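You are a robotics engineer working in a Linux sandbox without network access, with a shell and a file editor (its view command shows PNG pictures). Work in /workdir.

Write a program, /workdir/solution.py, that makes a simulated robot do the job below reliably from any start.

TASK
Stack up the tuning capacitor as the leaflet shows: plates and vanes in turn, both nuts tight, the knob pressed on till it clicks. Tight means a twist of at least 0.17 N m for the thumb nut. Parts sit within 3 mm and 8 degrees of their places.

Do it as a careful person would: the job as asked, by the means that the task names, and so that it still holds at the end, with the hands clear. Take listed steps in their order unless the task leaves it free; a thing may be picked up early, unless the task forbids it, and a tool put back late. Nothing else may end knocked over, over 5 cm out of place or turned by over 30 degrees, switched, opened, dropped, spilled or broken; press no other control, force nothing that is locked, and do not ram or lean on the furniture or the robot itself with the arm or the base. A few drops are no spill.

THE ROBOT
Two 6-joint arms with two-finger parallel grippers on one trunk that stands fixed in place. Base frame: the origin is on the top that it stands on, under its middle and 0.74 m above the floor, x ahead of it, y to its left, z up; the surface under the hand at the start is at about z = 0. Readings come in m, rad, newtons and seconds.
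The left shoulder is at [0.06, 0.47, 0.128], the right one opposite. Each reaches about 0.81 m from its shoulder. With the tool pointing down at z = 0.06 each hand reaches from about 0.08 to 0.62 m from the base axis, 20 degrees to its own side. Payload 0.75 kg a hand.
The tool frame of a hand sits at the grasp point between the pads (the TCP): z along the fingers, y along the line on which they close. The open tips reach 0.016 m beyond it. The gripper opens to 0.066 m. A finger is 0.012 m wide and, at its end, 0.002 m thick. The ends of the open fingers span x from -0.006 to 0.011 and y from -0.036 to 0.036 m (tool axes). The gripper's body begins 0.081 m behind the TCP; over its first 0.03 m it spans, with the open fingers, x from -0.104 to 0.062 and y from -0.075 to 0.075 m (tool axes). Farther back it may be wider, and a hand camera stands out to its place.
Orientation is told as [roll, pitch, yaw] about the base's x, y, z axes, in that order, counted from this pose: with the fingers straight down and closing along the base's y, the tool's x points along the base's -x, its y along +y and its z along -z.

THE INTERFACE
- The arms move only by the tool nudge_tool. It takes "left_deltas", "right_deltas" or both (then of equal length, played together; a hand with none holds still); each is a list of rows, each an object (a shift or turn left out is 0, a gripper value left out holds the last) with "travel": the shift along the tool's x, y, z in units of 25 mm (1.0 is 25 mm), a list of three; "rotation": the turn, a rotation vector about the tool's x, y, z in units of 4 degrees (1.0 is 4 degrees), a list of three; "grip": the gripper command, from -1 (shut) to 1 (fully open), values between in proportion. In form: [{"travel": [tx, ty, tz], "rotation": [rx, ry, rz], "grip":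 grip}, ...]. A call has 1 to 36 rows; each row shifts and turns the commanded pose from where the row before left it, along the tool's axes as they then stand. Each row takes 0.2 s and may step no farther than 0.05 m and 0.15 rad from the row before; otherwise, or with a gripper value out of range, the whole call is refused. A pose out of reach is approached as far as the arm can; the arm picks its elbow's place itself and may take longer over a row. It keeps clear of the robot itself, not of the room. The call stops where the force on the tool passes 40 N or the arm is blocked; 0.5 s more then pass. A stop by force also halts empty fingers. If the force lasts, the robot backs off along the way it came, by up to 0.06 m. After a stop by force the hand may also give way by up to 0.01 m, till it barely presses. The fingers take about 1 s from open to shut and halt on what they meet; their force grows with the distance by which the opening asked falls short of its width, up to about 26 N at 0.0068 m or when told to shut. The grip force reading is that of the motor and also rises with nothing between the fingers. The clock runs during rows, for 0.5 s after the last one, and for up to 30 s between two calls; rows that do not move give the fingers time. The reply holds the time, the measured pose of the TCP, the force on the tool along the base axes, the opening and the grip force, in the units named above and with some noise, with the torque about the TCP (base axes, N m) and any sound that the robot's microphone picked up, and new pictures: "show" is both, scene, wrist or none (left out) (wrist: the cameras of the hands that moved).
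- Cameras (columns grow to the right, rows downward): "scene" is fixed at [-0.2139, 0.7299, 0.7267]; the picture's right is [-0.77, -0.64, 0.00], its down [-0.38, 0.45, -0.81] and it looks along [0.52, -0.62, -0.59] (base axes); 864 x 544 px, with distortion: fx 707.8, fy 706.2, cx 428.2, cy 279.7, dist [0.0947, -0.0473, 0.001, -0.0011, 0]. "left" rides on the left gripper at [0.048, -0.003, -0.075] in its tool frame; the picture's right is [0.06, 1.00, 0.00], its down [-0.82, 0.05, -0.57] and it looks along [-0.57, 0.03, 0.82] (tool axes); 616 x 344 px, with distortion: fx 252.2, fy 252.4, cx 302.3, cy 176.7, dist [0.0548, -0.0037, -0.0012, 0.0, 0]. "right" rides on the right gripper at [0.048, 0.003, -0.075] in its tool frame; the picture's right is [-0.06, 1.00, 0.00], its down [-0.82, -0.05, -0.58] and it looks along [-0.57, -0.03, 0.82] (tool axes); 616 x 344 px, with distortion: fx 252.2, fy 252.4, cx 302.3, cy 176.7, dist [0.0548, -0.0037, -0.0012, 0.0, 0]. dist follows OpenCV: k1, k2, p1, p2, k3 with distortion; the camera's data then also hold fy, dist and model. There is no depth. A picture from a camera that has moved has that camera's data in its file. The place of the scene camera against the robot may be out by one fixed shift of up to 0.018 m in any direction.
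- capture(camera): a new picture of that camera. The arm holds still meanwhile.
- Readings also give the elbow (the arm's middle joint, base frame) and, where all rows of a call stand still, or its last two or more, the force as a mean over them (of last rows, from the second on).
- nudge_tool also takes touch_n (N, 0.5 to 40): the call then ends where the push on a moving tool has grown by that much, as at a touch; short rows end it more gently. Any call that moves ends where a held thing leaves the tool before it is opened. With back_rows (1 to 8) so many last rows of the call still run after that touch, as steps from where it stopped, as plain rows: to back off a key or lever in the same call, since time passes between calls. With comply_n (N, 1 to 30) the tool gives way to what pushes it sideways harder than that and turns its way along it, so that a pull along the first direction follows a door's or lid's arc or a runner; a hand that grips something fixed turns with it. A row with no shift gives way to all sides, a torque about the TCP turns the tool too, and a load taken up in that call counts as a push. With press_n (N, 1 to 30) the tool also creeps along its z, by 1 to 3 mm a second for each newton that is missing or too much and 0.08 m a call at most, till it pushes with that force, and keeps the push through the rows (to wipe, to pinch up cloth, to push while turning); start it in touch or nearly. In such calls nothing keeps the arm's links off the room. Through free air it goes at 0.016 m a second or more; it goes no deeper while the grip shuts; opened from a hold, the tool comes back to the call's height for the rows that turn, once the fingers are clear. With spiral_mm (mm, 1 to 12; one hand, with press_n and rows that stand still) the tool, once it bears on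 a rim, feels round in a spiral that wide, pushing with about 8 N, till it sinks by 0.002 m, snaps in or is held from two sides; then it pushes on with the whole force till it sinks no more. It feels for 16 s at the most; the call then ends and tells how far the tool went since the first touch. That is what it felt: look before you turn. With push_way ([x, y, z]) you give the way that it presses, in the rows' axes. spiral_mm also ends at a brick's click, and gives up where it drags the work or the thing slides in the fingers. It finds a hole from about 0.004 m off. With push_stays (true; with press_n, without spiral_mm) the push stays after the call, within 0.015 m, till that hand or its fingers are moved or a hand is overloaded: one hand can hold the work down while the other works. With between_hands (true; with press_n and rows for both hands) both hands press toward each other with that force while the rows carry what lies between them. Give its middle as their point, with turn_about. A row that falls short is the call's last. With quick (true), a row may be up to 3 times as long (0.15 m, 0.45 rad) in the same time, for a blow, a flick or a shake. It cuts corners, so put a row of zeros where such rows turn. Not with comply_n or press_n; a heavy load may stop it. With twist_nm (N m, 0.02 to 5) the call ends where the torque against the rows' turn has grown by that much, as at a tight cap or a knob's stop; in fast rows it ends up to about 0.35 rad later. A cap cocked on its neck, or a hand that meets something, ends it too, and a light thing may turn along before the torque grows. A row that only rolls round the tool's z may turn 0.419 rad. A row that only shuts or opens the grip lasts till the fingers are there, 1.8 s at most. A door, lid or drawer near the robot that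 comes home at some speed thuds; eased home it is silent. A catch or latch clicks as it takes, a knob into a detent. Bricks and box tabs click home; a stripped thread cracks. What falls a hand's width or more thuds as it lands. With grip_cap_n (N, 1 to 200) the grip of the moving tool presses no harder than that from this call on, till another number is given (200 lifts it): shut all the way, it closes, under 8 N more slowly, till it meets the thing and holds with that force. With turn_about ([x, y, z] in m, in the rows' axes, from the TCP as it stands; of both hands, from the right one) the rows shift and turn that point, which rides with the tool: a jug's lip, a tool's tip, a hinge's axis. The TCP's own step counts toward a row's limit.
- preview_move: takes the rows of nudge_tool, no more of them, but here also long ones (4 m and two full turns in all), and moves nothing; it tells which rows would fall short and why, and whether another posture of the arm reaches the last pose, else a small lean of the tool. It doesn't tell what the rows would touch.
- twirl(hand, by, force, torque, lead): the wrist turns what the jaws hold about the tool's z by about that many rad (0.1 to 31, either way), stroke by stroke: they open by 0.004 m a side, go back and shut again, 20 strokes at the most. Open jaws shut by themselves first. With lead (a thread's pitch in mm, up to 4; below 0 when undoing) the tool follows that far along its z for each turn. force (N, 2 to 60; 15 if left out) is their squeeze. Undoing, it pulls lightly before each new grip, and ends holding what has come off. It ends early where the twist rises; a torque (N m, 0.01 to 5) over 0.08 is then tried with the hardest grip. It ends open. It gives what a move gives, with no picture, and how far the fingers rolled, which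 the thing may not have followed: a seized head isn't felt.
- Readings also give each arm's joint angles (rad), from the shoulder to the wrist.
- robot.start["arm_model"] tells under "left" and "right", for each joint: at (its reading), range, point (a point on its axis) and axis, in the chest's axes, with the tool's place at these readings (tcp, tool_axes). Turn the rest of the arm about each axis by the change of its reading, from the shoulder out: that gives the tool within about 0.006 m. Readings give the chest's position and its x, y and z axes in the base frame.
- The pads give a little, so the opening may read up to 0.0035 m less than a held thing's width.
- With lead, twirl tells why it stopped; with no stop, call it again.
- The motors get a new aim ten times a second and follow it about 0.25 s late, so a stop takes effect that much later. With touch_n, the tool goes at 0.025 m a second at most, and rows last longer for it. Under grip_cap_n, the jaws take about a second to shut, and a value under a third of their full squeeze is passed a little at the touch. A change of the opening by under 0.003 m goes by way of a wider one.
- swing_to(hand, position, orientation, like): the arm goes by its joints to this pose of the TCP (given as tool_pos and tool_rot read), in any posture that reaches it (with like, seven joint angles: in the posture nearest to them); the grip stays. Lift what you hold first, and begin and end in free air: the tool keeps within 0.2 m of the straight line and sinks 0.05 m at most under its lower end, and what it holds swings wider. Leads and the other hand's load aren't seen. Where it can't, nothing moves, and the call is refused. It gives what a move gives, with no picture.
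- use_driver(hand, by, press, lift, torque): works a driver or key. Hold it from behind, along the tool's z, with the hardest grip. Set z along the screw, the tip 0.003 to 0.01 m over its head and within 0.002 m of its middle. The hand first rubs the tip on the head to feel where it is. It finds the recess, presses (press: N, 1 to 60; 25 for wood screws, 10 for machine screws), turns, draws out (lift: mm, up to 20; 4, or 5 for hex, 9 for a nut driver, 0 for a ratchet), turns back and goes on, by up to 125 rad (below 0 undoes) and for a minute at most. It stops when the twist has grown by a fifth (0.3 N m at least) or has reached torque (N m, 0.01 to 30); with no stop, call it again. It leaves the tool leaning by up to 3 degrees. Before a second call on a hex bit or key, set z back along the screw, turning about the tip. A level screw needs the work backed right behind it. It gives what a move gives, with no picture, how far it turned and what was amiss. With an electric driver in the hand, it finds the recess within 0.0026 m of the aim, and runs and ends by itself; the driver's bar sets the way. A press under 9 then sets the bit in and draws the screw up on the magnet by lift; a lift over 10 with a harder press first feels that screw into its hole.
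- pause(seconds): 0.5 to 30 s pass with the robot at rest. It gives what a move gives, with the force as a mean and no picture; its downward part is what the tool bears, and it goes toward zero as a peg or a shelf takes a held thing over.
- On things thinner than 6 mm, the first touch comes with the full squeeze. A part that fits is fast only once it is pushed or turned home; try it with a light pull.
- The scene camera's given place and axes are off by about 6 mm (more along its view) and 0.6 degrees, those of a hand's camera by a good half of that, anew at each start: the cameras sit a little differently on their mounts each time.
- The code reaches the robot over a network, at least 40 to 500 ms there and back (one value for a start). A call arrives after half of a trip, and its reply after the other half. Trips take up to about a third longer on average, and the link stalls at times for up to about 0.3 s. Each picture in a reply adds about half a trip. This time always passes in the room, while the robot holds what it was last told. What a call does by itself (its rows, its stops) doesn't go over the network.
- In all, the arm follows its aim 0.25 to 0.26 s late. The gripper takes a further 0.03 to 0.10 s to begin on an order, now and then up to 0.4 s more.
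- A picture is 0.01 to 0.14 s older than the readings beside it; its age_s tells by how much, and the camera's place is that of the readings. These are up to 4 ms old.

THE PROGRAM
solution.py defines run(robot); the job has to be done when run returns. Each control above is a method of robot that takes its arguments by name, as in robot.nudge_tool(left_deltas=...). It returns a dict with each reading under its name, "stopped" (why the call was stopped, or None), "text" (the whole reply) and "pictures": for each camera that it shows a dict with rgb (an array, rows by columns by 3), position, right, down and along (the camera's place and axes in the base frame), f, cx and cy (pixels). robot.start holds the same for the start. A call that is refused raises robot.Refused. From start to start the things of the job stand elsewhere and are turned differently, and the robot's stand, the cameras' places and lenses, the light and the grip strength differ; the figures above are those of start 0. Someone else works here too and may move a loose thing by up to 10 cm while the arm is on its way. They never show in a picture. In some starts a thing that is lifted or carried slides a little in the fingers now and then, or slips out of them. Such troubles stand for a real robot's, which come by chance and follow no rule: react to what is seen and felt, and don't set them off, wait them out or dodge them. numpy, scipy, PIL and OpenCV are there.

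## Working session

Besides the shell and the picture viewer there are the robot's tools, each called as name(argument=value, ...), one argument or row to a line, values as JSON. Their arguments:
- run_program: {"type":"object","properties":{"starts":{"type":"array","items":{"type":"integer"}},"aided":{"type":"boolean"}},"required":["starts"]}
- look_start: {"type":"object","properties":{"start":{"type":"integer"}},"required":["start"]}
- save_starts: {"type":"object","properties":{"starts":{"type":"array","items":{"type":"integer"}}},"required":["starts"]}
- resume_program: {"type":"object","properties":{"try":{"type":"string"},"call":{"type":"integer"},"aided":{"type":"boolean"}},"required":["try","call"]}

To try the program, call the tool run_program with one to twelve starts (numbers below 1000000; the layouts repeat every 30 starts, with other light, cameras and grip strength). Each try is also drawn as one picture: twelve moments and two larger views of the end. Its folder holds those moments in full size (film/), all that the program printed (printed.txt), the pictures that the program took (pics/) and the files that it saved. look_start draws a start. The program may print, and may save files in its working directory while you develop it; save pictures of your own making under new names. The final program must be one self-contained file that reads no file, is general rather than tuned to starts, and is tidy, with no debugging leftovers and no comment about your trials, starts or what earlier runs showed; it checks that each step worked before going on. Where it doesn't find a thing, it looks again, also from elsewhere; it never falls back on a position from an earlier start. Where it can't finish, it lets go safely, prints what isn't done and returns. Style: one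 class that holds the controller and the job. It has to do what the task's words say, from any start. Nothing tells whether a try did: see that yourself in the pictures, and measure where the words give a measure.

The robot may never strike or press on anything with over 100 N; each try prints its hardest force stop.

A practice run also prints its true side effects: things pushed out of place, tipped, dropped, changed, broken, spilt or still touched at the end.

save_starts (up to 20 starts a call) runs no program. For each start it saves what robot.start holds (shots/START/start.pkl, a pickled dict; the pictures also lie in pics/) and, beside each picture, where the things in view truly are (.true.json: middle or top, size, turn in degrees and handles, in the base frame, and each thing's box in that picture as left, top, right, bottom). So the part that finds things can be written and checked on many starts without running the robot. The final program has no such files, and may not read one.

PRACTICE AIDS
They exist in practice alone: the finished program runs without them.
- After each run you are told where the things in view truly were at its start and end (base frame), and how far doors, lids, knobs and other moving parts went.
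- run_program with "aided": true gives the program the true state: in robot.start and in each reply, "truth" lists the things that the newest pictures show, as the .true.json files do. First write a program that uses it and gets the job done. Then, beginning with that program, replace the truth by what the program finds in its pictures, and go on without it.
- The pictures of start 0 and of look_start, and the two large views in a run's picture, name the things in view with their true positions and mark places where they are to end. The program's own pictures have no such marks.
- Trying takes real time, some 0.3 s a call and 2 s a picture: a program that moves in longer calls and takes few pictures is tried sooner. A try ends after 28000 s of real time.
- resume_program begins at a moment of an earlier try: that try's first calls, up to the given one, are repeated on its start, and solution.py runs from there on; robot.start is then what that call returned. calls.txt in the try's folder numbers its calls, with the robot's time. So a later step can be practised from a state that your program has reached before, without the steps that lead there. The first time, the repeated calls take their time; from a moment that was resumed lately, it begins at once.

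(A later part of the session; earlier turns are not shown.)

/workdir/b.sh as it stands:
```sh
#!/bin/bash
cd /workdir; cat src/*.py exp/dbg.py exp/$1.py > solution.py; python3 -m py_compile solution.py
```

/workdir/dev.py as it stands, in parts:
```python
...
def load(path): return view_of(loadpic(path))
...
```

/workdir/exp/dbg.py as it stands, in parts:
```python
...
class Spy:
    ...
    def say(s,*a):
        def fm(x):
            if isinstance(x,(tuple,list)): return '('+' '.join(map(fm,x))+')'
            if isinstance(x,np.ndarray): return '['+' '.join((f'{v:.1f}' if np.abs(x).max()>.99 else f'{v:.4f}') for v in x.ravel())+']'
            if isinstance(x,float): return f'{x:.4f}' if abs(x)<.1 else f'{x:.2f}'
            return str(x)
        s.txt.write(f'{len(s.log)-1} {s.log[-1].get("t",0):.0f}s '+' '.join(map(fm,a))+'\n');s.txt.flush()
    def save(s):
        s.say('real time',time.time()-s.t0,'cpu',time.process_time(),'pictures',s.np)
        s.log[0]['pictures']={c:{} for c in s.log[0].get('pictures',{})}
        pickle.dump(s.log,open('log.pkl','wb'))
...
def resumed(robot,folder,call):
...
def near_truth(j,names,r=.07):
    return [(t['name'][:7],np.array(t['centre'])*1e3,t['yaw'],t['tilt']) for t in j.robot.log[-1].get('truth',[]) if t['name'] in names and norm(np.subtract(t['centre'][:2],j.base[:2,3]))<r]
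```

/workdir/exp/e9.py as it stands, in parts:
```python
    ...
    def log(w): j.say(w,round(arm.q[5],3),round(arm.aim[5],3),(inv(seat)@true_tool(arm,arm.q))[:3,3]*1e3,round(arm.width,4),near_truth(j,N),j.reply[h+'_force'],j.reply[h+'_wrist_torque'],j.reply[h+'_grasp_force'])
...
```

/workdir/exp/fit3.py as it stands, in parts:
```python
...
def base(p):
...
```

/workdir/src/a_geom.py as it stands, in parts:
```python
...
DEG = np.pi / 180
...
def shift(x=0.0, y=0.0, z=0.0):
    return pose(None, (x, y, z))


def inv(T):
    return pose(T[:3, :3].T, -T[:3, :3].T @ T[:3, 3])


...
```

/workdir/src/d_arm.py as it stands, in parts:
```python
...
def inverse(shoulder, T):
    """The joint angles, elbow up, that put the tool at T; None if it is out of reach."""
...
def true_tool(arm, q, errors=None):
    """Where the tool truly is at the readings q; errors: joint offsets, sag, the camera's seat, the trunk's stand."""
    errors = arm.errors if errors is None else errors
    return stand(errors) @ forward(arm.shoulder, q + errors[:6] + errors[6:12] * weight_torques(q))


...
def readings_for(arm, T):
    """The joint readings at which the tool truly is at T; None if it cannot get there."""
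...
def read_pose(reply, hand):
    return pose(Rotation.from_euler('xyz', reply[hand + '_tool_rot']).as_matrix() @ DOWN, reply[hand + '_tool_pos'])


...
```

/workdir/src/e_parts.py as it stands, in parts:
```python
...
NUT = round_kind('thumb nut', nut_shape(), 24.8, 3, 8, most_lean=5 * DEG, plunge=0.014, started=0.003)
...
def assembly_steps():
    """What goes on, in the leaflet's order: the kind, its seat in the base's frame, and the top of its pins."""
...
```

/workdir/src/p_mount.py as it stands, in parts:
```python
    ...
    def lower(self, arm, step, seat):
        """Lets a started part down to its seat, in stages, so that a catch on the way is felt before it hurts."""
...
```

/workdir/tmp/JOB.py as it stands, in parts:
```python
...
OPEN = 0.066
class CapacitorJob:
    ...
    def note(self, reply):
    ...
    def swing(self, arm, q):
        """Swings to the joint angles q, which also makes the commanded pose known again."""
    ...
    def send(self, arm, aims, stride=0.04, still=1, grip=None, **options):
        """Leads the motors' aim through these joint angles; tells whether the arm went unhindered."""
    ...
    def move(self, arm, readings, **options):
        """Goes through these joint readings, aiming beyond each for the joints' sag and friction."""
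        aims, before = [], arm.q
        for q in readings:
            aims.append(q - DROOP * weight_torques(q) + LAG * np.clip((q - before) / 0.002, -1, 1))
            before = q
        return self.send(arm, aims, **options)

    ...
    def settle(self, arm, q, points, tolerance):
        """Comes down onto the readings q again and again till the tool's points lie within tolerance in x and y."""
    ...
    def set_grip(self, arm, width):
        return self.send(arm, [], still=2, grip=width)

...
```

```bash
cd /workdir && cat runs/016_start9/trace.txt | cut -c1-230
```

```text
1 711s load (0.83 51 [-3.8 -0.1 2.2 -1.9 31.4 -1.9])
1 711s [3.8 -0.1 18.1]
4 716s load (0.86 51 [-0.0 0.0 -0.1 0.1 7.9 0.1])
4 716s below (0.78 198 [0.7 0.1 -0.1 -0.9 -3.8 0.9])
6 721s settle 2 [-0.1446 0.5378 -0.0381]
6 721s over [1.1 0.0 5.9]
7 723s load (0.87 52 [0.8496 -0.0338 -0.4024 -0.3965 0.2693 0.0000])
7 723s plunged [1.0 -0.1 -7.3] 0.0005 (1.70 0.70 4.00)
7 723s start -0.22 -0.21 [3.5 -0.1 24.4] 0.0238 ((thumb n [168.0 -92.0 91.0] -124.00 0)) (1.70 0.70 4.00) (0.0600 -0.0700 0.0600) 20.30
9 727s centred -0.21 -0.21 [0.9 0.7 22.3] 0.0340 ((thumb n [168.0 -92.0 91.0] -124.00 0)) (-1.00 -3.00 -0.40) (0.0900 -0.0200 0.0500) 0.10
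10 729s back -2.73 -2.75 [1.3 0.7 22.4] 0.0340 ((thumb n [168.0 -92.0 91.0] -124.00 0)) (0.10 -0.70 -0.20) (-0.0500 0.0400 -0.0600) 0.0000
11 733s turned 2.74 2.75 [0.3 0.3 21.6] 0.0244 ((thumb n [168.0 -92.0 90.0] -75.00 0)) (0.10 -2.90 -0.70) (-0.0800 0.12 0.0500) 19.20
12 737s back -2.74 -2.75 [1.4 0.6 21.6] 0.0341 ((thumb n [168.0 -92.0 90.0] -75.00 0)) (-0.20 -1.40 0.0000) (-0.0100 0.0300 -0.0500) 0.10
13 742s turned 2.74 2.75 [0.7 0.5 20.9] 0.0239 ((thumb n [168.0 -92.0 89.0] -27.00 0)) (0.10 -3.10 -0.20) (-0.0100 0.13 0.0700) 20.10
14 746s back -2.74 -2.75 [1.3 0.6 21.2] 0.0341 ((thumb n [168.0 -92.0 89.0] -28.00 0)) (-1.10 0.0000 0.10) (-0.0300 -0.0200 -0.0400) 0.30
15 750s turned 2.74 2.75 [0.5 0.1 20.4] 0.0238 ((thumb n [168.0 -92.0 88.0] 20.00 0)) (-0.90 -3.30 -0.30) (0.0500 0.0500 0.0500) 20.10
16 754s back -2.73 -2.75 [1.0 0.2 20.6] 0.0336 ((thumb n [168.0 -92.0 88.0] 20.00 0)) (-0.50 -0.80 -1.50) (0.0000 0.0000 -0.0200) 0.0000
17 758s turned 2.73 2.75 [0.6 0.1 20.0] 0.0240 ((thumb n [168.0 -92.0 87.0] 66.00 0)) (0.60 -3.30 0.0000) (-0.0300 0.10 0.0800) 20.00
18 762s back -2.73 -2.75 [1.6 0.8 20.4] 0.0340 ((thumb n [168.0 -92.0 87.0] 65.00 0)) (-0.80 -1.90 0.20) (0.0000 0.0000 -0.0200) 0.10
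19 767s turned 2.74 2.75 [1.0 0.4 19.5] 0.0240 ((thumb n [168.0 -92.0 87.0] 112.00 0)) (-0.30 -3.10 0.10) (0.0100 0.10 0.10) 19.90
20 772s back -2.73 -2.75 [2.2 0.2 20.5] 0.0338 ((thumb n [168.0 -92.0 87.0] 111.00 0)) (0.50 1.00 1.10) (-0.0600 0.0400 -0.0500) 0.10
21 776s turned 2.74 2.75 [1.4 0.7 19.7] 0.0239 ((thumb n [168.0 -92.0 86.0] 158.00 0)) (0.60 -1.70 0.90) (-0.0400 0.0800 0.0700) 20.10
22 780s back -2.73 -2.75 [2.8 0.3 20.5] 0.0338 ((thumb n [168.0 -92.0 86.0] 157.00 0)) (0.30 2.20 -0.70) (-0.0600 0.0500 -0.0300) 0.10
24 783s step -2.36 -2.35 [0.9 -1.6 20.3] 0.0237 ((thumb n [168.0 -92.0 86.0] 135.00 0)) (1.80 -0.90 1.40) (0.11 0.10 0.0900) 20.00
25 784s step -1.97 -1.95 [0.3 -2.1 20.4] 0.0240 ((thumb n [168.0 -92.0 86.0] 113.00 0)) (1.80 -1.80 3.00) (0.0400 -0.0700 0.13) 19.20
26 785s step -1.86 -1.85 [0.1 -2.2 20.3] 0.0240 ((thumb n [168.0 -92.0 86.0] 107.00 0)) (1.70 -2.30 -0.20) (0.14 0.0100 0.0800) 20.00
27 787s step -1.46 -1.45 [-1.0 -2.0 20.1] 0.0240 ((thumb n [168.0 -92.0 86.0] 84.00 0)) (1.70 -3.00 2.50) (0.12 0.0100 0.11) 20.20
28 788s step -1.36 -1.35 [-1.2 -1.9 20.0] 0.0240 ((thumb n [168.0 -92.0 86.0] 78.00 0)) (2.20 -2.70 3.10) (0.0100 -0.0300 0.0900) 20.00
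29 789s step -0.97 -0.95 [-1.7 -1.5 20.0] 0.0237 ((thumb n [168.0 -92.0 85.0] 56.00 0)) (-0.10 -6.20 3.90) (0.0700 -0.0700 0.11) 20.00
30 790s step -0.85 -0.85 [-1.9 -1.4 20.1] 0.0237 ((thumb n [168.0 -92.0 85.0] 49.00 0)) (0.40 -4.20 3.40) (0.0800 0.0000 0.0500) 19.70
31 791s step -0.46 -0.45 [-2.5 -0.6 20.1] 0.0237 ((thumb n [168.0 -92.0 85.0] 27.00 0)) (0.60 -3.90 4.00) (-0.11 -0.0500 0.0900) 20.00
32 792s step -0.0640 -0.0500 [-2.4 0.1 19.8] 0.0237 ((thumb n [168.0 -92.0 85.0] 5.00 0)) (-0.80 -3.60 2.40) (-0.17 0.0700 0.10) 19.80
33 794s step 0.34 0.35 [-1.9 1.0 20.0] 0.0237 ((thumb n [168.0 -92.0 85.0] -18.00 0)) (-0.60 -3.80 0.40) (-0.0700 0.11 0.0800) 20.30
34 795s step 0.74 0.75 [-1.4 1.5 19.9] 0.0237 ((thumb n [168.0 -92.0 85.0] -40.00 0)) (-1.30 -2.90 0.30) (-0.0400 0.0600 0.0900) 19.90
35 796s step 1.14 1.15 [-0.7 1.8 19.6] 0.0237 ((thumb n [168.0 -92.0 85.0] -63.00 0)) (-1.90 -2.40 0.30) (-0.0300 0.11 0.0700) 20.30
36 797s step 1.55 1.55 [-0.1 1.8 19.5] 0.0237 ((thumb n [168.0 -92.0 85.0] -86.00 0)) (0.10 -0.80 0.40) (-0.0300 0.0700 0.0600) 20.00
37 798s step 1.93 1.95 [0.7 1.7 19.8] 0.0237 ((thumb n [168.0 -92.0 85.0] -108.00 0)) (1.00 0.30 0.70) (-0.10 0.0000 0.10) 20.00
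38 800s step 2.34 2.35 [0.9 1.0 19.7] 0.0238 ((thumb n [168.0 -92.0 85.0] -127.00 0)) (1.00 -1.60 0.30) (0.0700 -0.0200 0.10) 20.50
39 801s step 2.73 2.75 [1.2 0.5 19.8] 0.0238 ((thumb n [168.0 -92.0 85.0] -137.00 0)) (1.00 -2.20 0.50) (0.0600 0.0000 0.10) 20.10
42 808s step -2.37 -2.35 [1.9 -2.9 20.7] 0.0239 ((thumb n [168.0 -92.0 85.0] -141.00 0)) (2.20 1.70 0.40) (-0.0400 0.0400 0.19) 19.60
43 809s step -2.26 -2.25 [1.8 -3.8 20.6] 0.0232 ((thumb n [168.0 -92.0 85.0] -142.00 0)) (3.30 1.60 -0.60) (0.10 0.0000 0.15) 19.60
44 810s step -2.16 -2.15 [1.7 -4.8 20.6] 0.0230 ((thumb n [168.0 -92.0 85.0] -143.00 0)) (4.70 0.60 0.70) (0.16 0.0300 0.20) 20.10
45 811s step -2.07 -2.05 [1.6 -5.8 20.7] 0.0225 ((thumb n [168.0 -92.0 85.0] -145.00 0)) (4.90 -0.70 0.50) (0.0800 -0.0100 0.31) 20.40
46 812s step -1.96 -1.95 [0.9 -6.2 20.7] 0.0225 ((thumb n [168.0 -92.0 85.0] -150.00 0)) (4.80 0.40 1.90) (-0.0300 -0.0100 0.16) 19.40
47 813s step -1.87 -1.85 [0.7 -7.4 20.7] 0.0216 ((thumb n [168.0 -92.0 85.0] -150.00 0)) (4.70 -2.30 0.60) (0.14 0.0300 0.30) 19.80
48 814s step -1.76 -1.75 [-0.5 -7.6 20.6] 0.0216 ((thumb n [168.0 -92.0 85.0] -155.00 0)) (5.20 -1.40 -0.10) (0.11 0.0000 0.35) 20.10
49 816s step -1.66 -1.65 [-1.3 -8.2 20.8] 0.0212 ((thumb n [168.0 -92.0 85.0] -158.00 0)) (4.30 -2.80 -0.70) (0.30 -0.0200 0.21) 19.70
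50 817s step -1.56 -1.55 [-2.1 -9.3 20.7] 0.0204 ((thumb n [168.0 -92.0 85.0] -158.00 0)) (3.80 -4.30 2.50) (0.11 -0.0300 0.31) 20.10
51 818s step -1.47 -1.45 [-3.2 -9.9 20.6] 0.0194 ((thumb n [168.0 -92.0 85.0] -158.00 0)) (4.20 -6.10 3.20) (0.14 0.0000 0.27) 20.20
52 819s step -1.36 -1.35 [-4.8 -10.6 20.8] 0.0179 ((thumb n [168.0 -92.0 85.0] -158.00 0)) (3.20 -7.90 5.40) (0.11 -0.0600 0.25) 19.80
53 821s step -1.26 -1.25 [-6.0 -11.0 20.7] 0.0166 ((thumb n [168.0 -92.0 85.0] -158.00 0)) (2.80 -10.00 6.50) (0.14 -0.0300 0.23) 20.30
54 822s step -1.16 -1.15 [-7.6 -11.0 20.9] 0.0150 ((thumb n [168.0 -92.0 85.0] -158.00 0)) (1.70 -12.70 8.30) (0.0800 -0.0400 0.24) 20.00
55 823s step -1.06 -1.05 [-9.3 -10.9 21.1] 0.0125 ((thumb n [168.0 -92.0 85.0] -158.00 0)) (2.20 -14.80 6.10) (0.0700 -0.10 0.24) 20.60
58 828s below (0.81 269 [0.5 0.3 -0.4 -4.4 -0.7 0.2])
58 828s SEAT thumb nut 0.89 75 [0.4 0.1 -0.1 -23.4 5.0 0.0] (0.89 0.88 0.75 0.27 0.25 0.18)
58 828s ===== thumb nut 0
58 828s grasp left 2 0.0000 0.50 0.0000
61 837s locate thumb nut (0.86 76 [0.4463 0.0673 0.0134] 1.69)
61 837s grasp left 6 0.0400 0.29 1.69
62 840s locate thumb nut (0.76 76 [0.4457 0.0682 0.0135] 1.08)
66 851s settle 4 [-0.4 -0.9 1.1]
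67 853s at grasp [-0.1152 0.2840 -0.4798] [-0.4 0.0 -0.1 -4.4 -0.6 -2.7] (1.00 -0.10 2.00)
68 854s shut 0.0242 0.0248
69 857s load (0.90 54 [0.5 -0.4 -2.0 42.5 28.0 1.4])
71 862s load (0.77 54 [0.1 -0.1 -0.2 -2.7 -2.8 0.1])
71 862s below (0.85 181 [-0.6 -0.0 0.2 -1.7 4.2 0.2])
75 873s settle 4 [0.1529 -0.2527 0.3151]
75 873s over [0.6 -0.5 6.4]
76 875s load (0.72 55 [0.6985 -0.7956 -0.4034 -0.0747 0.4223 0.0000])
76 875s plunged [0.8 -0.9 -7.5] 0.0004 (-1.00 -0.30 3.60)
76 875s start 0.0170 0.0160 [-0.9 1.2 28.4] 0.0240 ((thumb n [169.0 4.0 91.0] 54.00 0) (thumb n [168.0 -92.0 85.0] -158.00 0)) (-1.00 -0.30 3.60) (-0.0800 -0.0100 -0.0300) 20.40
78 878s centred 0.0180 0.0160 [0.4 2.1 25.0] 0.0340 ((thumb n [169.0 4.0 91.0] 54.00 0) (thumb n [168.0 -92.0 85.0] -158.00 0)) (-1.20 6.40 -0.40) (-0.0100 -0.0100 -0.0200) 0.0000
79 881s back -2.73 -2.75 [1.0 0.4 24.1] 0.0340 ((thumb n [169.0 4.0 91.0] 54.00 0) (thumb n [168.0 -92.0 85.0] -158.00 0)) (-1.70 3.20 0.40) (-0.0100 -0.0200 -0.0400) 0.0000
80 885s turned 2.73 2.75 [0.7 -0.1 23.1] 0.0238 ((thumb n [169.0 4.0 90.0] 101.00 0) (thumb n [168.0 -92.0 85.0] -158.00 0)) (-0.20 1.40 -0.20) (-0.0500 0.0600 0.0300) 20.30
81 889s back -2.74 -2.75 [0.0 -0.4 23.2] 0.0338 ((thumb n [169.0 4.0 90.0] 101.00 0) (thumb n [168.0 -92.0 85.0] -158.00 0)) (-0.80 4.30 -0.20) (-0.0100 -0.0100 -0.0700) 0.10
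82 893s turned 2.73 2.75 [0.7 0.0 22.6] 0.0237 ((thumb n [169.0 4.0 89.0] 147.00 0) (thumb n [168.0 -92.0 85.0] -158.00 0)) (-0.50 1.40 0.40) (-0.0300 0.0400 0.0200) 19.90
83 897s back -2.73 -2.75 [0.4 -0.1 22.7] 0.0337 ((thumb n [169.0 4.0 89.0] 146.00 0) (thumb n [168.0 -92.0 85.0] -158.00 0)) (0.60 -0.70 0.60) (0.0200 -0.0300 -0.0100) 0.10
84 902s turned 2.74 2.75 [0.9 -0.3 21.6] 0.0239 ((thumb n [169.0 4.0 88.0] -167.00 0) (thumb n [168.0 -92.0 85.0] -158.00 0)) (0.80 0.30 -0.40) (0.0500 0.0000 0.0700) 20.10
85 906s back -2.74 -2.75 [0.3 -0.7 21.8] 0.0339 ((thumb n [169.0 4.0 88.0] -168.00 0) (thumb n [168.0 -92.0 85.0] -158.00 0)) (-0.70 0.90 0.10) (-0.0100 0.0100 -0.0700) 0.0000
86 910s turned 2.74 2.75 [0.8 -0.3 21.1] 0.0238 ((thumb n [169.0 4.0 87.0] -121.00 0) (thumb n [168.0 -92.0 85.0] -158.00 0)) (-0.40 1.80 -0.40) (0.0100 0.0700 0.0700) 20.00
87 914s back -2.74 -2.75 [1.0 -1.1 22.2] 0.0340 ((thumb n [169.0 4.0 87.0] -122.00 0) (thumb n [168.0 -92.0 85.0] -158.00 0)) (0.20 -2.70 -0.10) (0.0400 -0.0300 -0.0600) 0.20
88 918s turned 2.74 2.75 [1.3 -0.5 21.2] 0.0235 ((thumb n [169.0 4.0 87.0] -74.00 0) (thumb n [168.0 -92.0 85.0] -158.00 0)) (0.0000 -0.50 1.10) (0.0100 0.0300 0.0500) 20.40
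89 923s back -2.74 -2.75 [1.0 -0.7 21.3] 0.0336 ((thumb n [169.0 4.0 87.0] -74.00 0) (thumb n [168.0 -92.0 85.0] -158.00 0)) (0.80 -1.10 -0.10) (-0.0400 0.0000 -0.0500) 0.0000
90 927s turned 2.74 2.75 [1.3 -0.3 20.3] 0.0238 ((thumb n [169.0 4.0 86.0] -28.00 0) (thumb n [168.0 -92.0 85.0] -158.00 0)) (1.10 -1.40 -0.50) (0.0000 0.0000 0.0800) 19.60
91 931s back -2.74 -2.75 [1.9 -1.5 21.8] 0.0336 ((thumb n [169.0 4.0 86.0] -28.00 0) (thumb n [168.0 -92.0 85.0] -158.00 0)) (0.80 -4.20 0.30) (0.0600 0.0100 -0.0500) 0.10
92 936s STOPPED stopped in row 15 (left hand): the torque grew by the amount asked; the commanded pose is now the measured one
92 936s turned 2.70 2.70 [1.8 -0.4 20.9] 0.0240 ((thumb n [169.0 4.0 85.0] 35.00 0) (thumb n [168.0 -92.0 85.0] -158.00 0)) (-0.30 -0.50 1.90) (0.0500 0.0700 -0.11) 19.50
93 940s back -2.75 -2.75 [1.0 0.3 21.0] 0.0341 ((thumb n [169.0 4.0 85.0] 35.00 0) (thumb n [168.0 -92.0 85.0] -158.00 0)) (-0.30 2.20 -0.20) (0.0800 -0.0200 -0.0100) 0.10
95 944s STOPPED stopped in row 5 (left hand): the torque grew by the amount asked; the commanded pose is now the measured one
95 944s slow -2.50 -2.50 [-0.1 -0.8 21.1] 0.0238 ((thumb n [169.0 4.0 85.0] 35.00 0) (thumb n [168.0 -92.0 85.0] -158.00 0)) (-0.10 0.70 1.00) (0.0200 0.0800 -0.17) 20.10
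96 949s STOPPED stopped in row 13 (left hand): the torque grew by the amount asked; the commanded pose is now the measured one
96 949s slow -1.41 -1.41 [-6.7 -4.6 21.1] 0.0219 ((thumb n [169.0 4.0 85.0] 30.00 0) (thumb n [168.0 -92.0 85.0] -158.00 0)) (0.30 -0.90 1.20) (0.0200 0.0600 -0.0900) 19.70
99 954s below (0.81 206 [0.3 -0.6 0.6 -3.2 -1.4 -3.3])
99 954s SEAT thumb nut 0.67 76 [0.0 -0.1 -0.4 25.8 -2.5 0.0] (0.67 0.63 0.41 0.29 0.26 0.21)
99 954s ===== knob 0
99 954s grasp right 1 0.0000 0.22 0.0000
101 962s locate knob (0.82 52 [0.3665 -0.3881 0.0192] 22.42)
101 962s grasp right 9 0.59 0.79 22.42
102 965s locate knob (0.62 66 [0.3669 -0.3889 0.0179] 0.40)
102 965s locate knob (0.75 66 [0.3668 -0.3887 0.0182] 3.47)
102 965s grasp right 9 0.0900 0.24 3.47
103 968s locate knob (0.71 62 [0.3656 -0.3899 0.0167] 1.05)
103 968s grasp right 9 0.0900 0.13 3.39
104 971s locate knob (0.75 63 [0.3666 -0.3902 0.0170] 4.59)
106 977s settle 2 [0.4 -0.2 1.0]
107 979s at grasp [0.4494 -0.0788 -0.8482] [-0.1 1.5 0.7 -2.9 -2.0 1.8] (-0.10 -0.30 2.10)
108 981s shut 0.0372 0.0374
109 984s load (0.75 45 [-0.2 0.2 1.4 49.0 40.4 77.9])
111 989s load (0.72 45 [-0.1 0.1 0.2 -1.1 3.5 -0.2])
111 989s below (0.96 57 [0.8 -0.2 -0.3 -0.6 -3.1 -1.5])
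113 994s settle 2 [0.0716 0.0198 0.7112]
113 994s over [0.4 0.0 6.7]
114 997s load (0.75 45 [0.0 0.0 -0.1 -1.2 3.2 -0.2])
114 997s plunged [0.3 0.1 -10.8] 0.0035 (0.70 -2.60 2.50)
115 998s SOUND heard snap
115 998s lowered -0.0020 [0.8608 0.4521 0.8317] (0.30 0.50 5.60)
116 1001s pressed 8 110.83 (-0.40 -1.70 8.20) ((fluted  [194.0 -44.0 100.0] -105.00 0)) t: 1000.7 | right joints allow a turn about the tool's z of: [2.967, -2.967] | stops so far: 1, the hardest at 42 N (stopped text t right join
117 1003s pressed 14 109.66 (-1.80 -4.30 13.30) ((fluted  [194.0 -44.0 100.0] -105.00 0)) t: 1003.2 | right joints allow a turn about the tool's z of: [2.967, -2.967] | stops so far: 1, the hardest at 42 N (stopped text t right jo
118 1006s pressed 20 98.42 (-1.90 -5.30 18.70) ((fluted  [194.0 -44.0 100.0] -106.00 0)) t: 1006.3 | right joints allow a turn about the tool's z of: [2.967, -2.967] | stops so far: 1, the hardest at 42 N (stopped text t right joi
119 1009s pressed 30 98.10 (-3.60 -10.10 29.80) ((fluted  [194.0 -44.0 100.0] -106.00 0)) t: 1008.9 | right joints allow a turn about the tool's z of: [2.967, -2.967] | stops so far: 1, the hardest at 42 N (stopped text t right jo
120 1012s SOUND heard pop
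122 1015s below (0.73 76 [0.5 0.1 0.7 3.0 -4.3 1.7])
122 1015s SEAT knob 0.65 62 [0.3 -0.0 -0.0 -11.5 -12.4 -0.0] (0.65 0.46 0.42 0.32 0.25 0.22)
124 1020s real time 808.03 cpu 12.31 pictures 69
```

View /workdir/runs/016_start9/film.png

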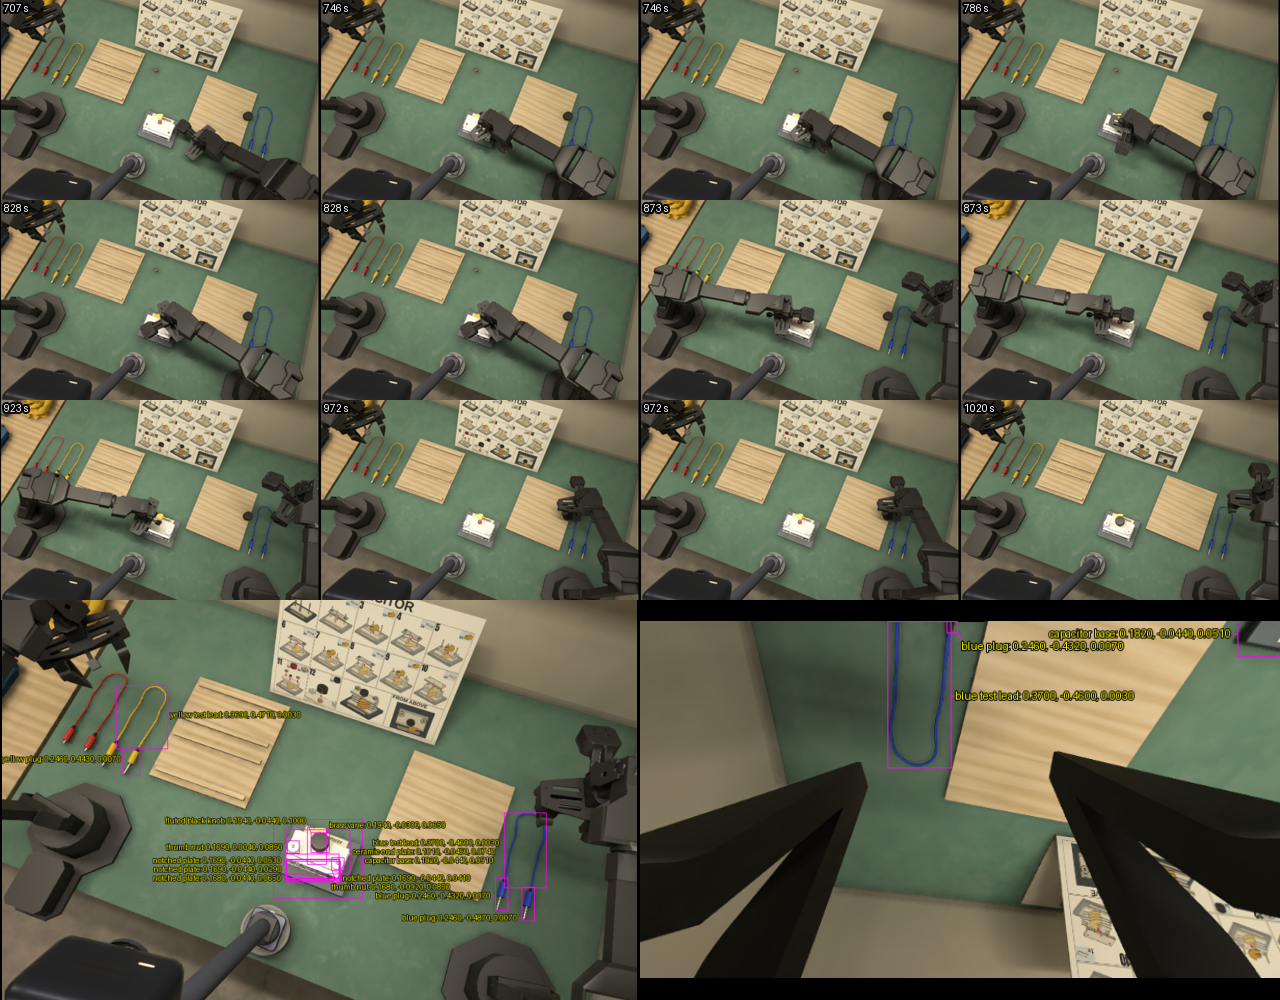

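```bash
cd /workdir && cat > tmp/t1.py <<'E'
exec(open('tmp/v.py').read())
L=pickle.load(open('runs/016_start9/log.pkl','rb'))
for i in range(21,56):
    r=L[i];q=inverse(np.array([.06,-.47,.1281]),read_pose(r,'right'))
    y=[t['yaw'] for t in r.get('truth',[]) or [] if t['name']=='thumb nut' and t['centre'][2]>.05]
    print(i,round(q[5],4),r['right_joint angles'][6],r['right_tool_rot'],r['right_wrist_torque'][2],y,r['right_grip_width'])
print(L[92]['text']);print(L[115]['text']);print(L[120]['text']);print(L[120].keys())
print(L[55].get('truth'))
E
python3 tmp/t1.py | cut -c1-1500
```

```text
21 2.7394 2.738 [0.019, 0.016, -1.419] 0.07 [158.0] 0.0239
22 -2.7338 -2.733 [0.0, 0.029, -2.229] -0.03 [157.0] 0.0338
23 -2.7378 -2.738 [0.003, 0.028, -2.227] -0.06 [157.0] 0.0237
24 -2.3589 -2.36 [-0.005, 0.026, -2.607] 0.09 [135.0] 0.0237
25 -1.9656 -1.967 [-0.012, 0.021, -3.002] 0.13 [113.0] 0.024
26 -1.8605 -1.861 [-0.014, 0.019, -3.108] 0.08 [107.0] 0.024
27 -1.4622 -1.463 [-0.016, 0.014, 2.778] 0.11 [84.0] 0.024
28 -1.3584 -1.36 [-0.017, 0.012, 2.674] 0.09 [78.0] 0.024
29 -0.9661 -0.967 [-0.017, 0.005, 2.281] 0.11 [56.0] 0.0237
30 -0.8544 -0.855 [-0.017, 0.004, 2.17] 0.05 [49.0] 0.0237
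31 -0.462 -0.461 [-0.014, -0.002, 1.777] 0.09 [27.0] 0.0237
32 -0.0643 -0.063 [-0.012, -0.007, 1.381] 0.1 [5.0] 0.0237
33 0.3413 0.34 [-0.007, -0.012, 0.977] 0.08 [-18.0] 0.0237
34 0.7377 0.737 [0.0, -0.014, 0.581] 0.09 [-40.0] 0.0237
35 1.1399 1.138 [0.007, -0.016, 0.182] 0.07 [-63.0] 0.0237
36 1.5463 1.545 [0.016, -0.011, -0.225] 0.06 [-86.0] 0.0237
37 1.933 1.932 [0.023, -0.003, -0.611] 0.1 [-108.0] 0.0237
38 2.3384 2.337 [0.024, 0.005, -1.016] 0.1 [-127.0] 0.0238
39 2.7334 2.733 [0.021, 0.016, -1.412] 0.1 [-137.0] 0.0238
40 -2.7393 -2.74 [-0.002, 0.024, -2.225] -0.04 [-137.0] 0.0341
41 -2.7467 -2.745 [0.003, 0.028, -2.218] -0.05 [-137.0] 0.024
42 -2.3668 -2.367 [-0.009, 0.033, -2.6] 0.19 [-141.0] 0.0239
43 -2.261 -2.262 [-0.012, 0.033, -2.707] 0.15 [-142.0] 0.0232
44 -2.1572 -2.159 [-0.014, 0.035, -2.81] 0.2 [-143.0] 0.023
45 -2.0661 -2.066 [-0.017, 0.033, -2.904] 0.31 [-145.0] 0.0225
46 -1.9591 -1.958 [-0.019, 0.031, -3.012] 0.16 [-150.0] 0.0225
47 -1.8661 -1.868 [-0.021, 0.03, -3.107] 0.3 [-150.0] 0.0216
48 -1.7636 -1.765 [-0.021, 0.03, 3.075] 0.35 [-155.0] 0.0216
49 -1.6588 -1.66 [-0.019, 0.028, 2.969] 0.21 [-158.0] 0.0212
50 -1.5642 -1.564 [-0.019, 0.026, 2.871] 0.31 [-158.0] 0.0204
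51 -1.4667 -1.468 [-0.018, 0.024, 2.771] 0.27 [-158.0] 0.0194
52 -1.3621 -1.361 [-0.014, 0.025, 2.665] 0.25 [-158.0] 0.0179
53 -1.2602 -1.26 [-0.012, 0.028, 2.564] 0.23 [-158.0] 0.0166
54 -1.1632 -1.162 [-0.012, 0.028, 2.466] 0.24 [-158.0] 0.015
55 -1.0619 -1.063 [-0.008, 0.032, 2.365] 0.24 [-158.0] 0.0125
t: 935.8
left_tool_pos: [0.1736, 0.0031, 0.0952]
left_tool_rot: [-0.04, 0.014, 2.227]
left_force: [-0.3, -0.5, 1.9]
left_wrist_torque: [0.05, 0.07, -0.11]
left_grip_width: 0.024
left_grasp_force: 19.5
left_joint angles: [1.349, 0.475, 0.0, 1.34, -0.044, 1.33, -2.697]
left_elbow: [0.0988, 0.2859, 0.366]
right_tool_pos: [0.3154, -0.4183, 0.2824]
right_tool_rot: [-0.002, -0.005, 1.19]
right_force: [0.3, 0.1, -0.7]
right_wrist_torque: [0.0, 0.02, -0.01]
right_grip_width: 0.0658
right_grasp_force: 0.0
right_joint angles: [0.197, -0.314, 0.0, 1.716, 0.003, 1.737, -0.993]
right_elbow: [0.0218, -0.4771, 0.4329]
left joints allow a turn about the tool's z of: [0.349, -5.76]
chest position: [-0.0, 0.0001, 0.1278]
chest axes: [[1.0, 0.0, 0.0], [0.0, 1.0, 0.0], [0.0, 0.0, 1.0]]
stops so far: 1, the hardest at 42 N
stopped in row 15 (left hand): the torque grew by the amount asked; the commanded pose is now the measured one
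t: 998.3
left_tool_pos: [0.3106, 0.4186, 0.2852]
left_tool_rot: [0.016, 0.005, 0.808]
left_force: [0.6, 0.2, 0.8]
left_wrist_torque: [-0.01, -0.02, 0.0]
left_grip_width: 0.0658
left_grasp_force: 0.1
left_joint angles: [0.204, -0.314, 0.0, 1.707, -0.002, 1.766, 1.011]
left_elbow: [0.0252, 0.4733, 0.4324]
right_tool_pos: [0.1895, -0.0366, 0.1085]
right_tool_rot: [-0.066, -0.065, 1.323]
right_force: [0.3, 0.5, 5.6]
right_wrist_torque: [-0.15, 0.26, -0.01]
right_grip_width: 0.0373
right_grasp_force: 19.8
right_joint angles: [1.309, 0.323, 0.0, 1.539, -0.07, 1.215, 0.01]
right_elbow: [0.0989, -0.3251, 0.3917]
right joints allow a turn about the tool's z of: [2.967, -2.967]
chest position: [-0.0, 0.0001, 0.1278]
chest axes: [[1.0, 0.0, 0.0], [0.0, 1.0, 0.0], [0.0, 0.0, 1.0]]
heard: snap
stops so far: 1, the hardest at 42 N
t: 1011.7
left_tool_pos: [0.3104, 0.4188, 0.2854]
left_tool_rot: [0.014, 0.005, 0.808]
left_force: [0.7, -0.4, 0.7]
left_mean force: [0.64, -0.25, 0.46]
left_wrist_torque: [-0.03, -0.02, 0.01]
left_grip_width: 0.0658
left_grasp_force: 0.2
left_joint angles: [0.204, -0.316, 0.0, 1.707, -0.002, 1.766, 1.011]
left_elbow: [0.0264, 0.4759, 0.43]
right_tool_pos: [0.1934, -0.0313, 0.0967]
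right_tool_rot: [-0.073, -0.107, 1.335]
right_force: [0.3, -0.2, 0.1]
right_mean force: [0.83, -0.68, 1.19]
right_wrist_torque: [0.05, -0.04, 0.06]
right_grip_width: 0.0529
right_grasp_force: 0.0
right_joint angles: [1.306, 0.328, 0.0, 1.574, -0.077, 1.133, 0.003]
right_elbow: [0.0987, -0.3206, 0.3915]
right joints allow a turn about the tool's z of: [2.967, -2.967]
chest position: [-0.0, 0.0001, 0.1278]
chest axes: [[1.0, 0.0, 0.0], [0.0, 1.0, 0.0], [0.0, 0.0, 1.0]]
heard: pop
stops so far: 1, the hardest at 42 N
dict_keys(['stopped', 'text', 't', 'left_tool_pos', 'left_tool_rot', 'left_force', 'left_mean force', 'left_wrist_torque', 'left_grip_width', 'left_grasp_force', 'left_joint angles', 'left_elbow', 'right_tool_pos', 'right_tool_rot', 'right_force', 'right_mean force', 'right_wrist_torque', 'right_grip_width', 'right_grasp_force', 'right_joint angles', 'right_elbow', "right joints allow a turn about the tool's z of", 'chest position', 'chest axes', 'heard', 'stops so far', 'truth', 'pictures', 'tag', 'call', 'args', 'state'])
[{'name': 'capacitor base', 'centre': [0.182, -0.044, 0.051], 'size': [0.16, 0.124, 0.102], 'yaw': 89.0, 'tilt': 0, 'foot_top_z': [0.0, 0.102]}, {'name': 'notched plate', 'centre': [0.169, -0.044, 0.029], 'size': [0.116, 0.045, 0.012], 'yaw': 89.0, 'tilt': 0, 'foot_top_z': [0.023, 0.035]}, {'name': 'notched plate', 'centre': [0.169, -0.044, 0.041], 'size': [0.116, 0.045, 0.012], 'yaw': 89.0, 'tilt': 0, 'foot_top_z': [0.035, 0.047]}, {'name': 'notched plate', 'centre': [0.169, -0.044, 0.053], 'size': [0.116, 0.045, 0.012], 'yaw': 89.0, 'tilt': 0, 'foot_top_z': [0.047, 0.059]}, {'name': 'notched plate', 'centre': [0.168, -0.044, 0.065], 'size': [0.116, 0.045, 0.012], 'yaw': 89.0, 'tilt': 0, 'foot_top_z': [0.059, 0.071]}, {'name': 'ceramic end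 plate', 'centre': [0.181, -0.045, 0.075], 'size': [0.12, 0.054, 0.008], 'yaw': 89.0, 'tilt': 0, 'foot_top_z': [0.07, 0.079]}, {'name': 'brass vane', 'centre': [0.195, -0.03, 0.029], 'size': [0.052, 0.08, 0.012], 'yaw': 89.0, 'tilt': 0, 'foot_top_z': [0.023, 0.035]}, {'name': 'brass vane', 'centre': [0.195, -0.03, 0.041], 'size': [0.052, 0.08, 0.012], 'yaw': 87.0, 'tilt': 0, 'foot_top_z': [0.035, 0.047]}, {'name': 'brass vane', 'centre': [0.194, -0.03, 0.053], 'size': [0.052, 0.08, 0.012], 'yaw': 89.0, 'tilt': 0, 'foot_top_z': [0.047, 0.059]}, {'name': 'brass vane', 'centre': [0.194, -0.03, 0.065], 'size': [0.052, 0.08, 0.012], 'yaw': 90.0, 'tilt': 0, 'foot_top_z': [0.059, 0.071]}, {'name': 'red collar', 'centre': [0.195, -0.044, 0.084], 's
```

```bash
cd /workdir
grep -n "" runs/016_start9/calls.txt | sed -n '1,3p;275,290p'; python3 - <<'E'
import pickle,glob
for d in sorted(glob.glob('/workdir/runs/0*/log.pkl')):
    L=pickle.load(open(d,'rb'));print(d,[max([r.get(h+'_grasp_force',0) for r in L if isinstance(r,dict)] or [0]) for h in('left','right')],set(r.get('heard') for r in L if isinstance(r,dict)))
E
```

```text
1:1 0.9 s swing_to
2:2 2.5 s nudge_tool
3:3 3.5 s swing_to
275:275 788.9 s nudge_tool
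276:276 790.0 s nudge_tool
277:277 791.2 s nudge_tool
278:278 792.4 s nudge_tool
279:279 793.6 s nudge_tool
280:280 794.8 s nudge_tool
281:281 796.0 s nudge_tool
282:282 797.3 s nudge_tool
283:283 798.4 s nudge_tool
284:284 799.5 s nudge_tool
285:285 800.8 s nudge_tool
286:286 805.0 s nudge_tool
287:287 806.5 s nudge_tool
288:288 807.5 s nudge_tool
289:289 808.7 s nudge_tool
290:290 809.9 s nudge_tool
/workdir/runs/003_start3/log.pkl [0.2, 0.2] {None}
/workdir/runs/005_start3/log.pkl [0.3, 0.2] {None}
/workdir/runs/006_start12/log.pkl [23.2, 18.5] {None}
/workdir/runs/006_start20/log.pkl [24.4, 18.6] {None}
/workdir/runs/006_start22/log.pkl [25.9, 33.3] {None}
/workdir/runs/007_start9/log.pkl [0.2, 0.2] {None}
/workdir/runs/010_start29/log.pkl [0.1, 0.2] {None}
/workdir/runs/011_start20/log.pkl [24.2, 0.2] {None}
/workdir/runs/012_start20/log.pkl [24.9, 24.4] {None}
/workdir/runs/012_start22/log.pkl [33.6, 33.6] {None}
/workdir/runs/012_start27/log.pkl [33.2, 33.6] {None}
/workdir/runs/012_start9/log.pkl [20.8, 20.6] {None}
/workdir/runs/014_start9/log.pkl [0.2, 20.5] {None}
/workdir/runs/016_start9/log.pkl [20.4, 21.0] {None, 'pop', 'snap'}
```

```bash
cd /workdir && cat > exp/e10.py <<'E'
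def roll(j,arm,to,grip,step=.4,**o):
    n=int(np.ceil(abs(to-arm.aim[5])/step))
    rows=([{'grip':float(2*grip/OPEN-1)}] if grip is not None else [])+[{'rotation':[0,0,(to-arm.aim[5])/n/(4*DEG)]}]*n
    j.note(j.robot.nudge_tool(**{arm.hand+'_deltas':rows},**o));arm.aim=arm.q.copy() if j.reply['stopped'] else np.r_[arm.aim[:5],to]
    return not j.reply['stopped']
def run(robot):
    import traceback
    spy,j=resumed(robot,'012_start9',246);steps=assembly_steps();j.stack=steps[:10];arm=j.arms[1];arm.load=None;h='right';N=['thumb nut']
    seat=shift(.0005,.0003)@j.base@steps[10].seat
    def log(w): j.say(w,'q5 %.3f'%arm.q[5],(inv(true_tool(arm,arm.q))@seat)[:3,3]*1e3,round(arm.width,4),[t[2] for t in near_truth(j,N)],j.reply[h+'_force'],j.reply[h+'_wrist_torque'][2])
    def centre(x=0.):
        j.set_grip(arm,.034)
        q=min([q for q in (readings_for(arm,seat@shift(z=.002)@g.T@shift(-x)) for g in NUT.grips) if q is not None],key=lambda q:abs(q[5]))
        j.move(arm,[q],stride=.02);j.settle(arm,q,np.zeros((1,3)),.001);j.set_grip(arm,0)
    try:
        j.set_grip(arm,.034);j.swing(arm,arm.q)
        for tw,by,step in ((.04,1.6,.04),(.07,.6,.04),(.1,.6,.04),(.13,.6,.04),(.16,.6,.04),(.19,.6,.04),(.22,.6,.04),(.16,.8,.4),(.19,.8,.4),(.22,.8,.4),(.25,.8,.4),(.22,.8,.2),(.25,.8,.2)):
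            centre(.002);log('grip');roll(j,arm,arm.aim[5]+by,None,step=step,twist_nm=tw,show='wrist');log(f'tw {tw} step {step}')
        centre(.002)
        for k in range(2):
            j.note(j.robot.twirl(hand=h,by=3,lead=1.0,torque=.3,force=60));j.send(arm,[],show='wrist');log('twirl');arm.aim=arm.q
        j.swing(arm,arm.q)
        for tw in (.05,.1,.15,.2):
            centre(.002);log('grip');roll(j,arm,arm.aim[5]-.4,None,step=.04,twist_nm=tw,show='wrist');log(f'undo {tw}')
    except Exception: j.say(traceback.format_exc())
    finally: spy.save()
E
./b.sh e10
```

```text
(no output)
```

resume_program(
  try="016_start9",
  call=281,
  aided=true,
)

```text
start 9: the program ran to its end; ended at 808 s after 7 calls; force stops 0; side effects: tc nut is still touched; picture: runs/017_start9/film.png
truly, at the start (base frame, m): capacitor base middle [0.182, -0.044, 0.051], turned 89.0 degrees; notched plate middle [0.299, 0.35, 0.022], turned 0.0 degrees; notched plate middle [0.376, 0.448, 0.011], turned 80.0 degrees; notched plate middle [0.45, 0.226, 0.021], turned 133.0 degrees; notched plate middle [0.193, 0.33, 0.006], turned -94.0 degrees; ceramic end plate middle [0.181, 0.198, 0.004], turned -92.0 degrees; brass vane middle [0.267, -0.281, 0.015], turned -119.0 degrees; brass vane middle [0.471, -0.337, 0.015], turned 22.0 degrees; brass vane middle [0.468, -0.082, 0.006], turned -77.0 degrees; brass vane middle [0.363, -0.284, 0.015], turned 179.0 degrees; red collar middle [0.36, 0.003, 0.005], turned 37.0 degrees; thumb nut middle [0.448, 0.071, 0.007], turned 86.0 degrees; thumb nut middle [0.174, -0.394, 0.007], turned -157.0 degrees; fluted black knob middle [0.37, -0.388, 0.019], turned -162.0 degrees; yellow test lead middle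 [0.369, 0.471, 0.003]; red test lead middle [0.369, 0.58, 0.003]
truly, at the end (base frame, m): capacitor base middle [0.182, -0.044, 0.051], turned 89.0 degrees; notched plate middle [0.169, -0.044, 0.029], turned 89.0 degrees; notched plate middle [0.169, -0.044, 0.041], turned 89.0 degrees; notched plate middle [0.169, -0.044, 0.053], turned 89.0 degrees; notched plate middle [0.168, -0.044, 0.065], turned 89.0 degrees; ceramic end plate middle [0.181, -0.045, 0.075], turned 89.0 degrees; brass vane middle [0.194, -0.03, 0.053], turned 89.0 degrees; brass vane middle [0.194, -0.03, 0.065], turned 90.0 degrees; red collar middle [0.194, -0.044, 0.084], turned 6.0 degrees; thumb nut middle [0.448, 0.071, 0.007], turned 86.0 degrees; thumb nut middle [0.168, -0.092, 0.085], turned -66.0 degrees; fluted black knob middle [0.371, -0.388, 0.019], turned -162.0 degrees; vane board middle [0.359, -0.278, 0.005], turned -93.0 degrees; yellow plug middle [0.246, 0.443, 0.007], turned -90.0 degrees; yellow test lead middle [0.369, 0.471, 0.003]; yellow plug middle [0.246, 0.498, 0.007], turned -90.0 degrees
```

```bash
cd /workdir && cat runs/017_start9/trace.txt | cut -c1-230
```

```text
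5 806s settle 1 [-0.6428 -0.5641 -0.7746]
6 807s grip q5 0.184 [1.0 -0.6 21.3] 0.0241 (-66.00) (0.40 0.10 3.90) 0.0700
6 807s Traceback (most recent call last):
  File "solution.py", line 1519, in run
    centre(.002);log('grip');roll(j,arm,arm.aim[5]+by,None,step=step,twist_nm=tw,show='wrist');log(f'tw {tw} step {step}')
                             ~~~~^^^^^^^^^^^^^^^^^^^^^^^^^^^^^^^^^^^^^^^^^^^^^^^^^^^^^^^^^^^^^
  File "solution.py", line 1505, in roll
    j.note(j.robot.nudge_tool(**{arm.hand+'_deltas':rows},**o));arm.aim=arm.q.copy() if j.reply['stopped'] else np.r_[arm.aim[:5],to]
           ~~~~~~~~~~~~~~~~~~^^^^^^^^^^^^^^^^^^^^^^^^^^^^^^^^^
  File "solution.py", line 1455, in f
    r=getattr(s.r,n)(**k);e=dict(r,tag=s.tag,call=n,args={a:b for a,b in k.items() if 'deltas' not in a},**s.extra)
           ~~~~~~~~~~~~^^
Refused: the rows must be a list of 1 to 36 entries

6 807s real time 17.75 cpu 1.78 pictures 0
```

```bash
cd /workdir && sed -i 's/((.04,1.6,.04)/((.04,1.4,.04)/' exp/e10.py && ./b.sh e10
```

```text
(no output)
```

resume_program(
  try="016_start9",
  call=281,
  aided=true,
)

```text
start 9: the program ran to its end; ended at 1166 s after 142 calls; force stops 0; side effects: tc nut is still touched; picture: runs/018_start9/film.png
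truly, at the start (base frame, m): capacitor base middle [0.182, -0.044, 0.051], turned 89.0 degrees; notched plate middle [0.299, 0.35, 0.022], turned 0.0 degrees; notched plate middle [0.376, 0.448, 0.011], turned 80.0 degrees; notched plate middle [0.45, 0.226, 0.021], turned 133.0 degrees; notched plate middle [0.193, 0.33, 0.006], turned -94.0 degrees; ceramic end plate middle [0.181, 0.198, 0.004], turned -92.0 degrees; brass vane middle [0.267, -0.281, 0.015], turned -119.0 degrees; brass vane middle [0.471, -0.337, 0.015], turned 22.0 degrees; brass vane middle [0.468, -0.082, 0.006], turned -77.0 degrees; brass vane middle [0.363, -0.284, 0.015], turned 179.0 degrees; red collar middle [0.36, 0.003, 0.005], turned 37.0 degrees; thumb nut middle [0.448, 0.071, 0.007], turned 86.0 degrees; thumb nut middle [0.174, -0.394, 0.007], turned -157.0 degrees; fluted black knob middle [0.37, -0.388, 0.019], turned -162.0 degrees; yellow test lead middle [0.369, 0.471, 0.003]; red test lead middle [0.369, 0.58, 0.003]
truly, at the end (base frame, m): capacitor base middle [0.182, -0.044, 0.051], turned 89.0 degrees; notched plate middle [0.169, -0.044, 0.029], turned 89.0 degrees; notched plate middle [0.169, -0.044, 0.041], turned 89.0 degrees; notched plate middle [0.169, -0.044, 0.053], turned 89.0 degrees; notched plate middle [0.168, -0.044, 0.065], turned 89.0 degrees; ceramic end plate middle [0.181, -0.045, 0.075], turned 89.0 degrees; brass vane middle [0.194, -0.03, 0.065], turned 90.0 degrees; red collar middle [0.194, -0.044, 0.084], turned 6.0 degrees; thumb nut middle [0.448, 0.071, 0.007], turned 86.0 degrees; thumb nut middle [0.168, -0.092, 0.085], turned -170.0 degrees; fluted black knob middle [0.371, -0.388, 0.019], turned -162.0 degrees; vane board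 middle [0.359, -0.278, 0.005], turned -93.0 degrees; yellow plug middle [0.246, 0.443, 0.007], turned -90.0 degrees; yellow test lead middle [0.369, 0.471, 0.003]; yellow plug middle [0.246, 0.498, 0.007], turned -90.0 degrees; red plug middle [0.256, 0.553, 0.007], turned -90.0 degrees
```

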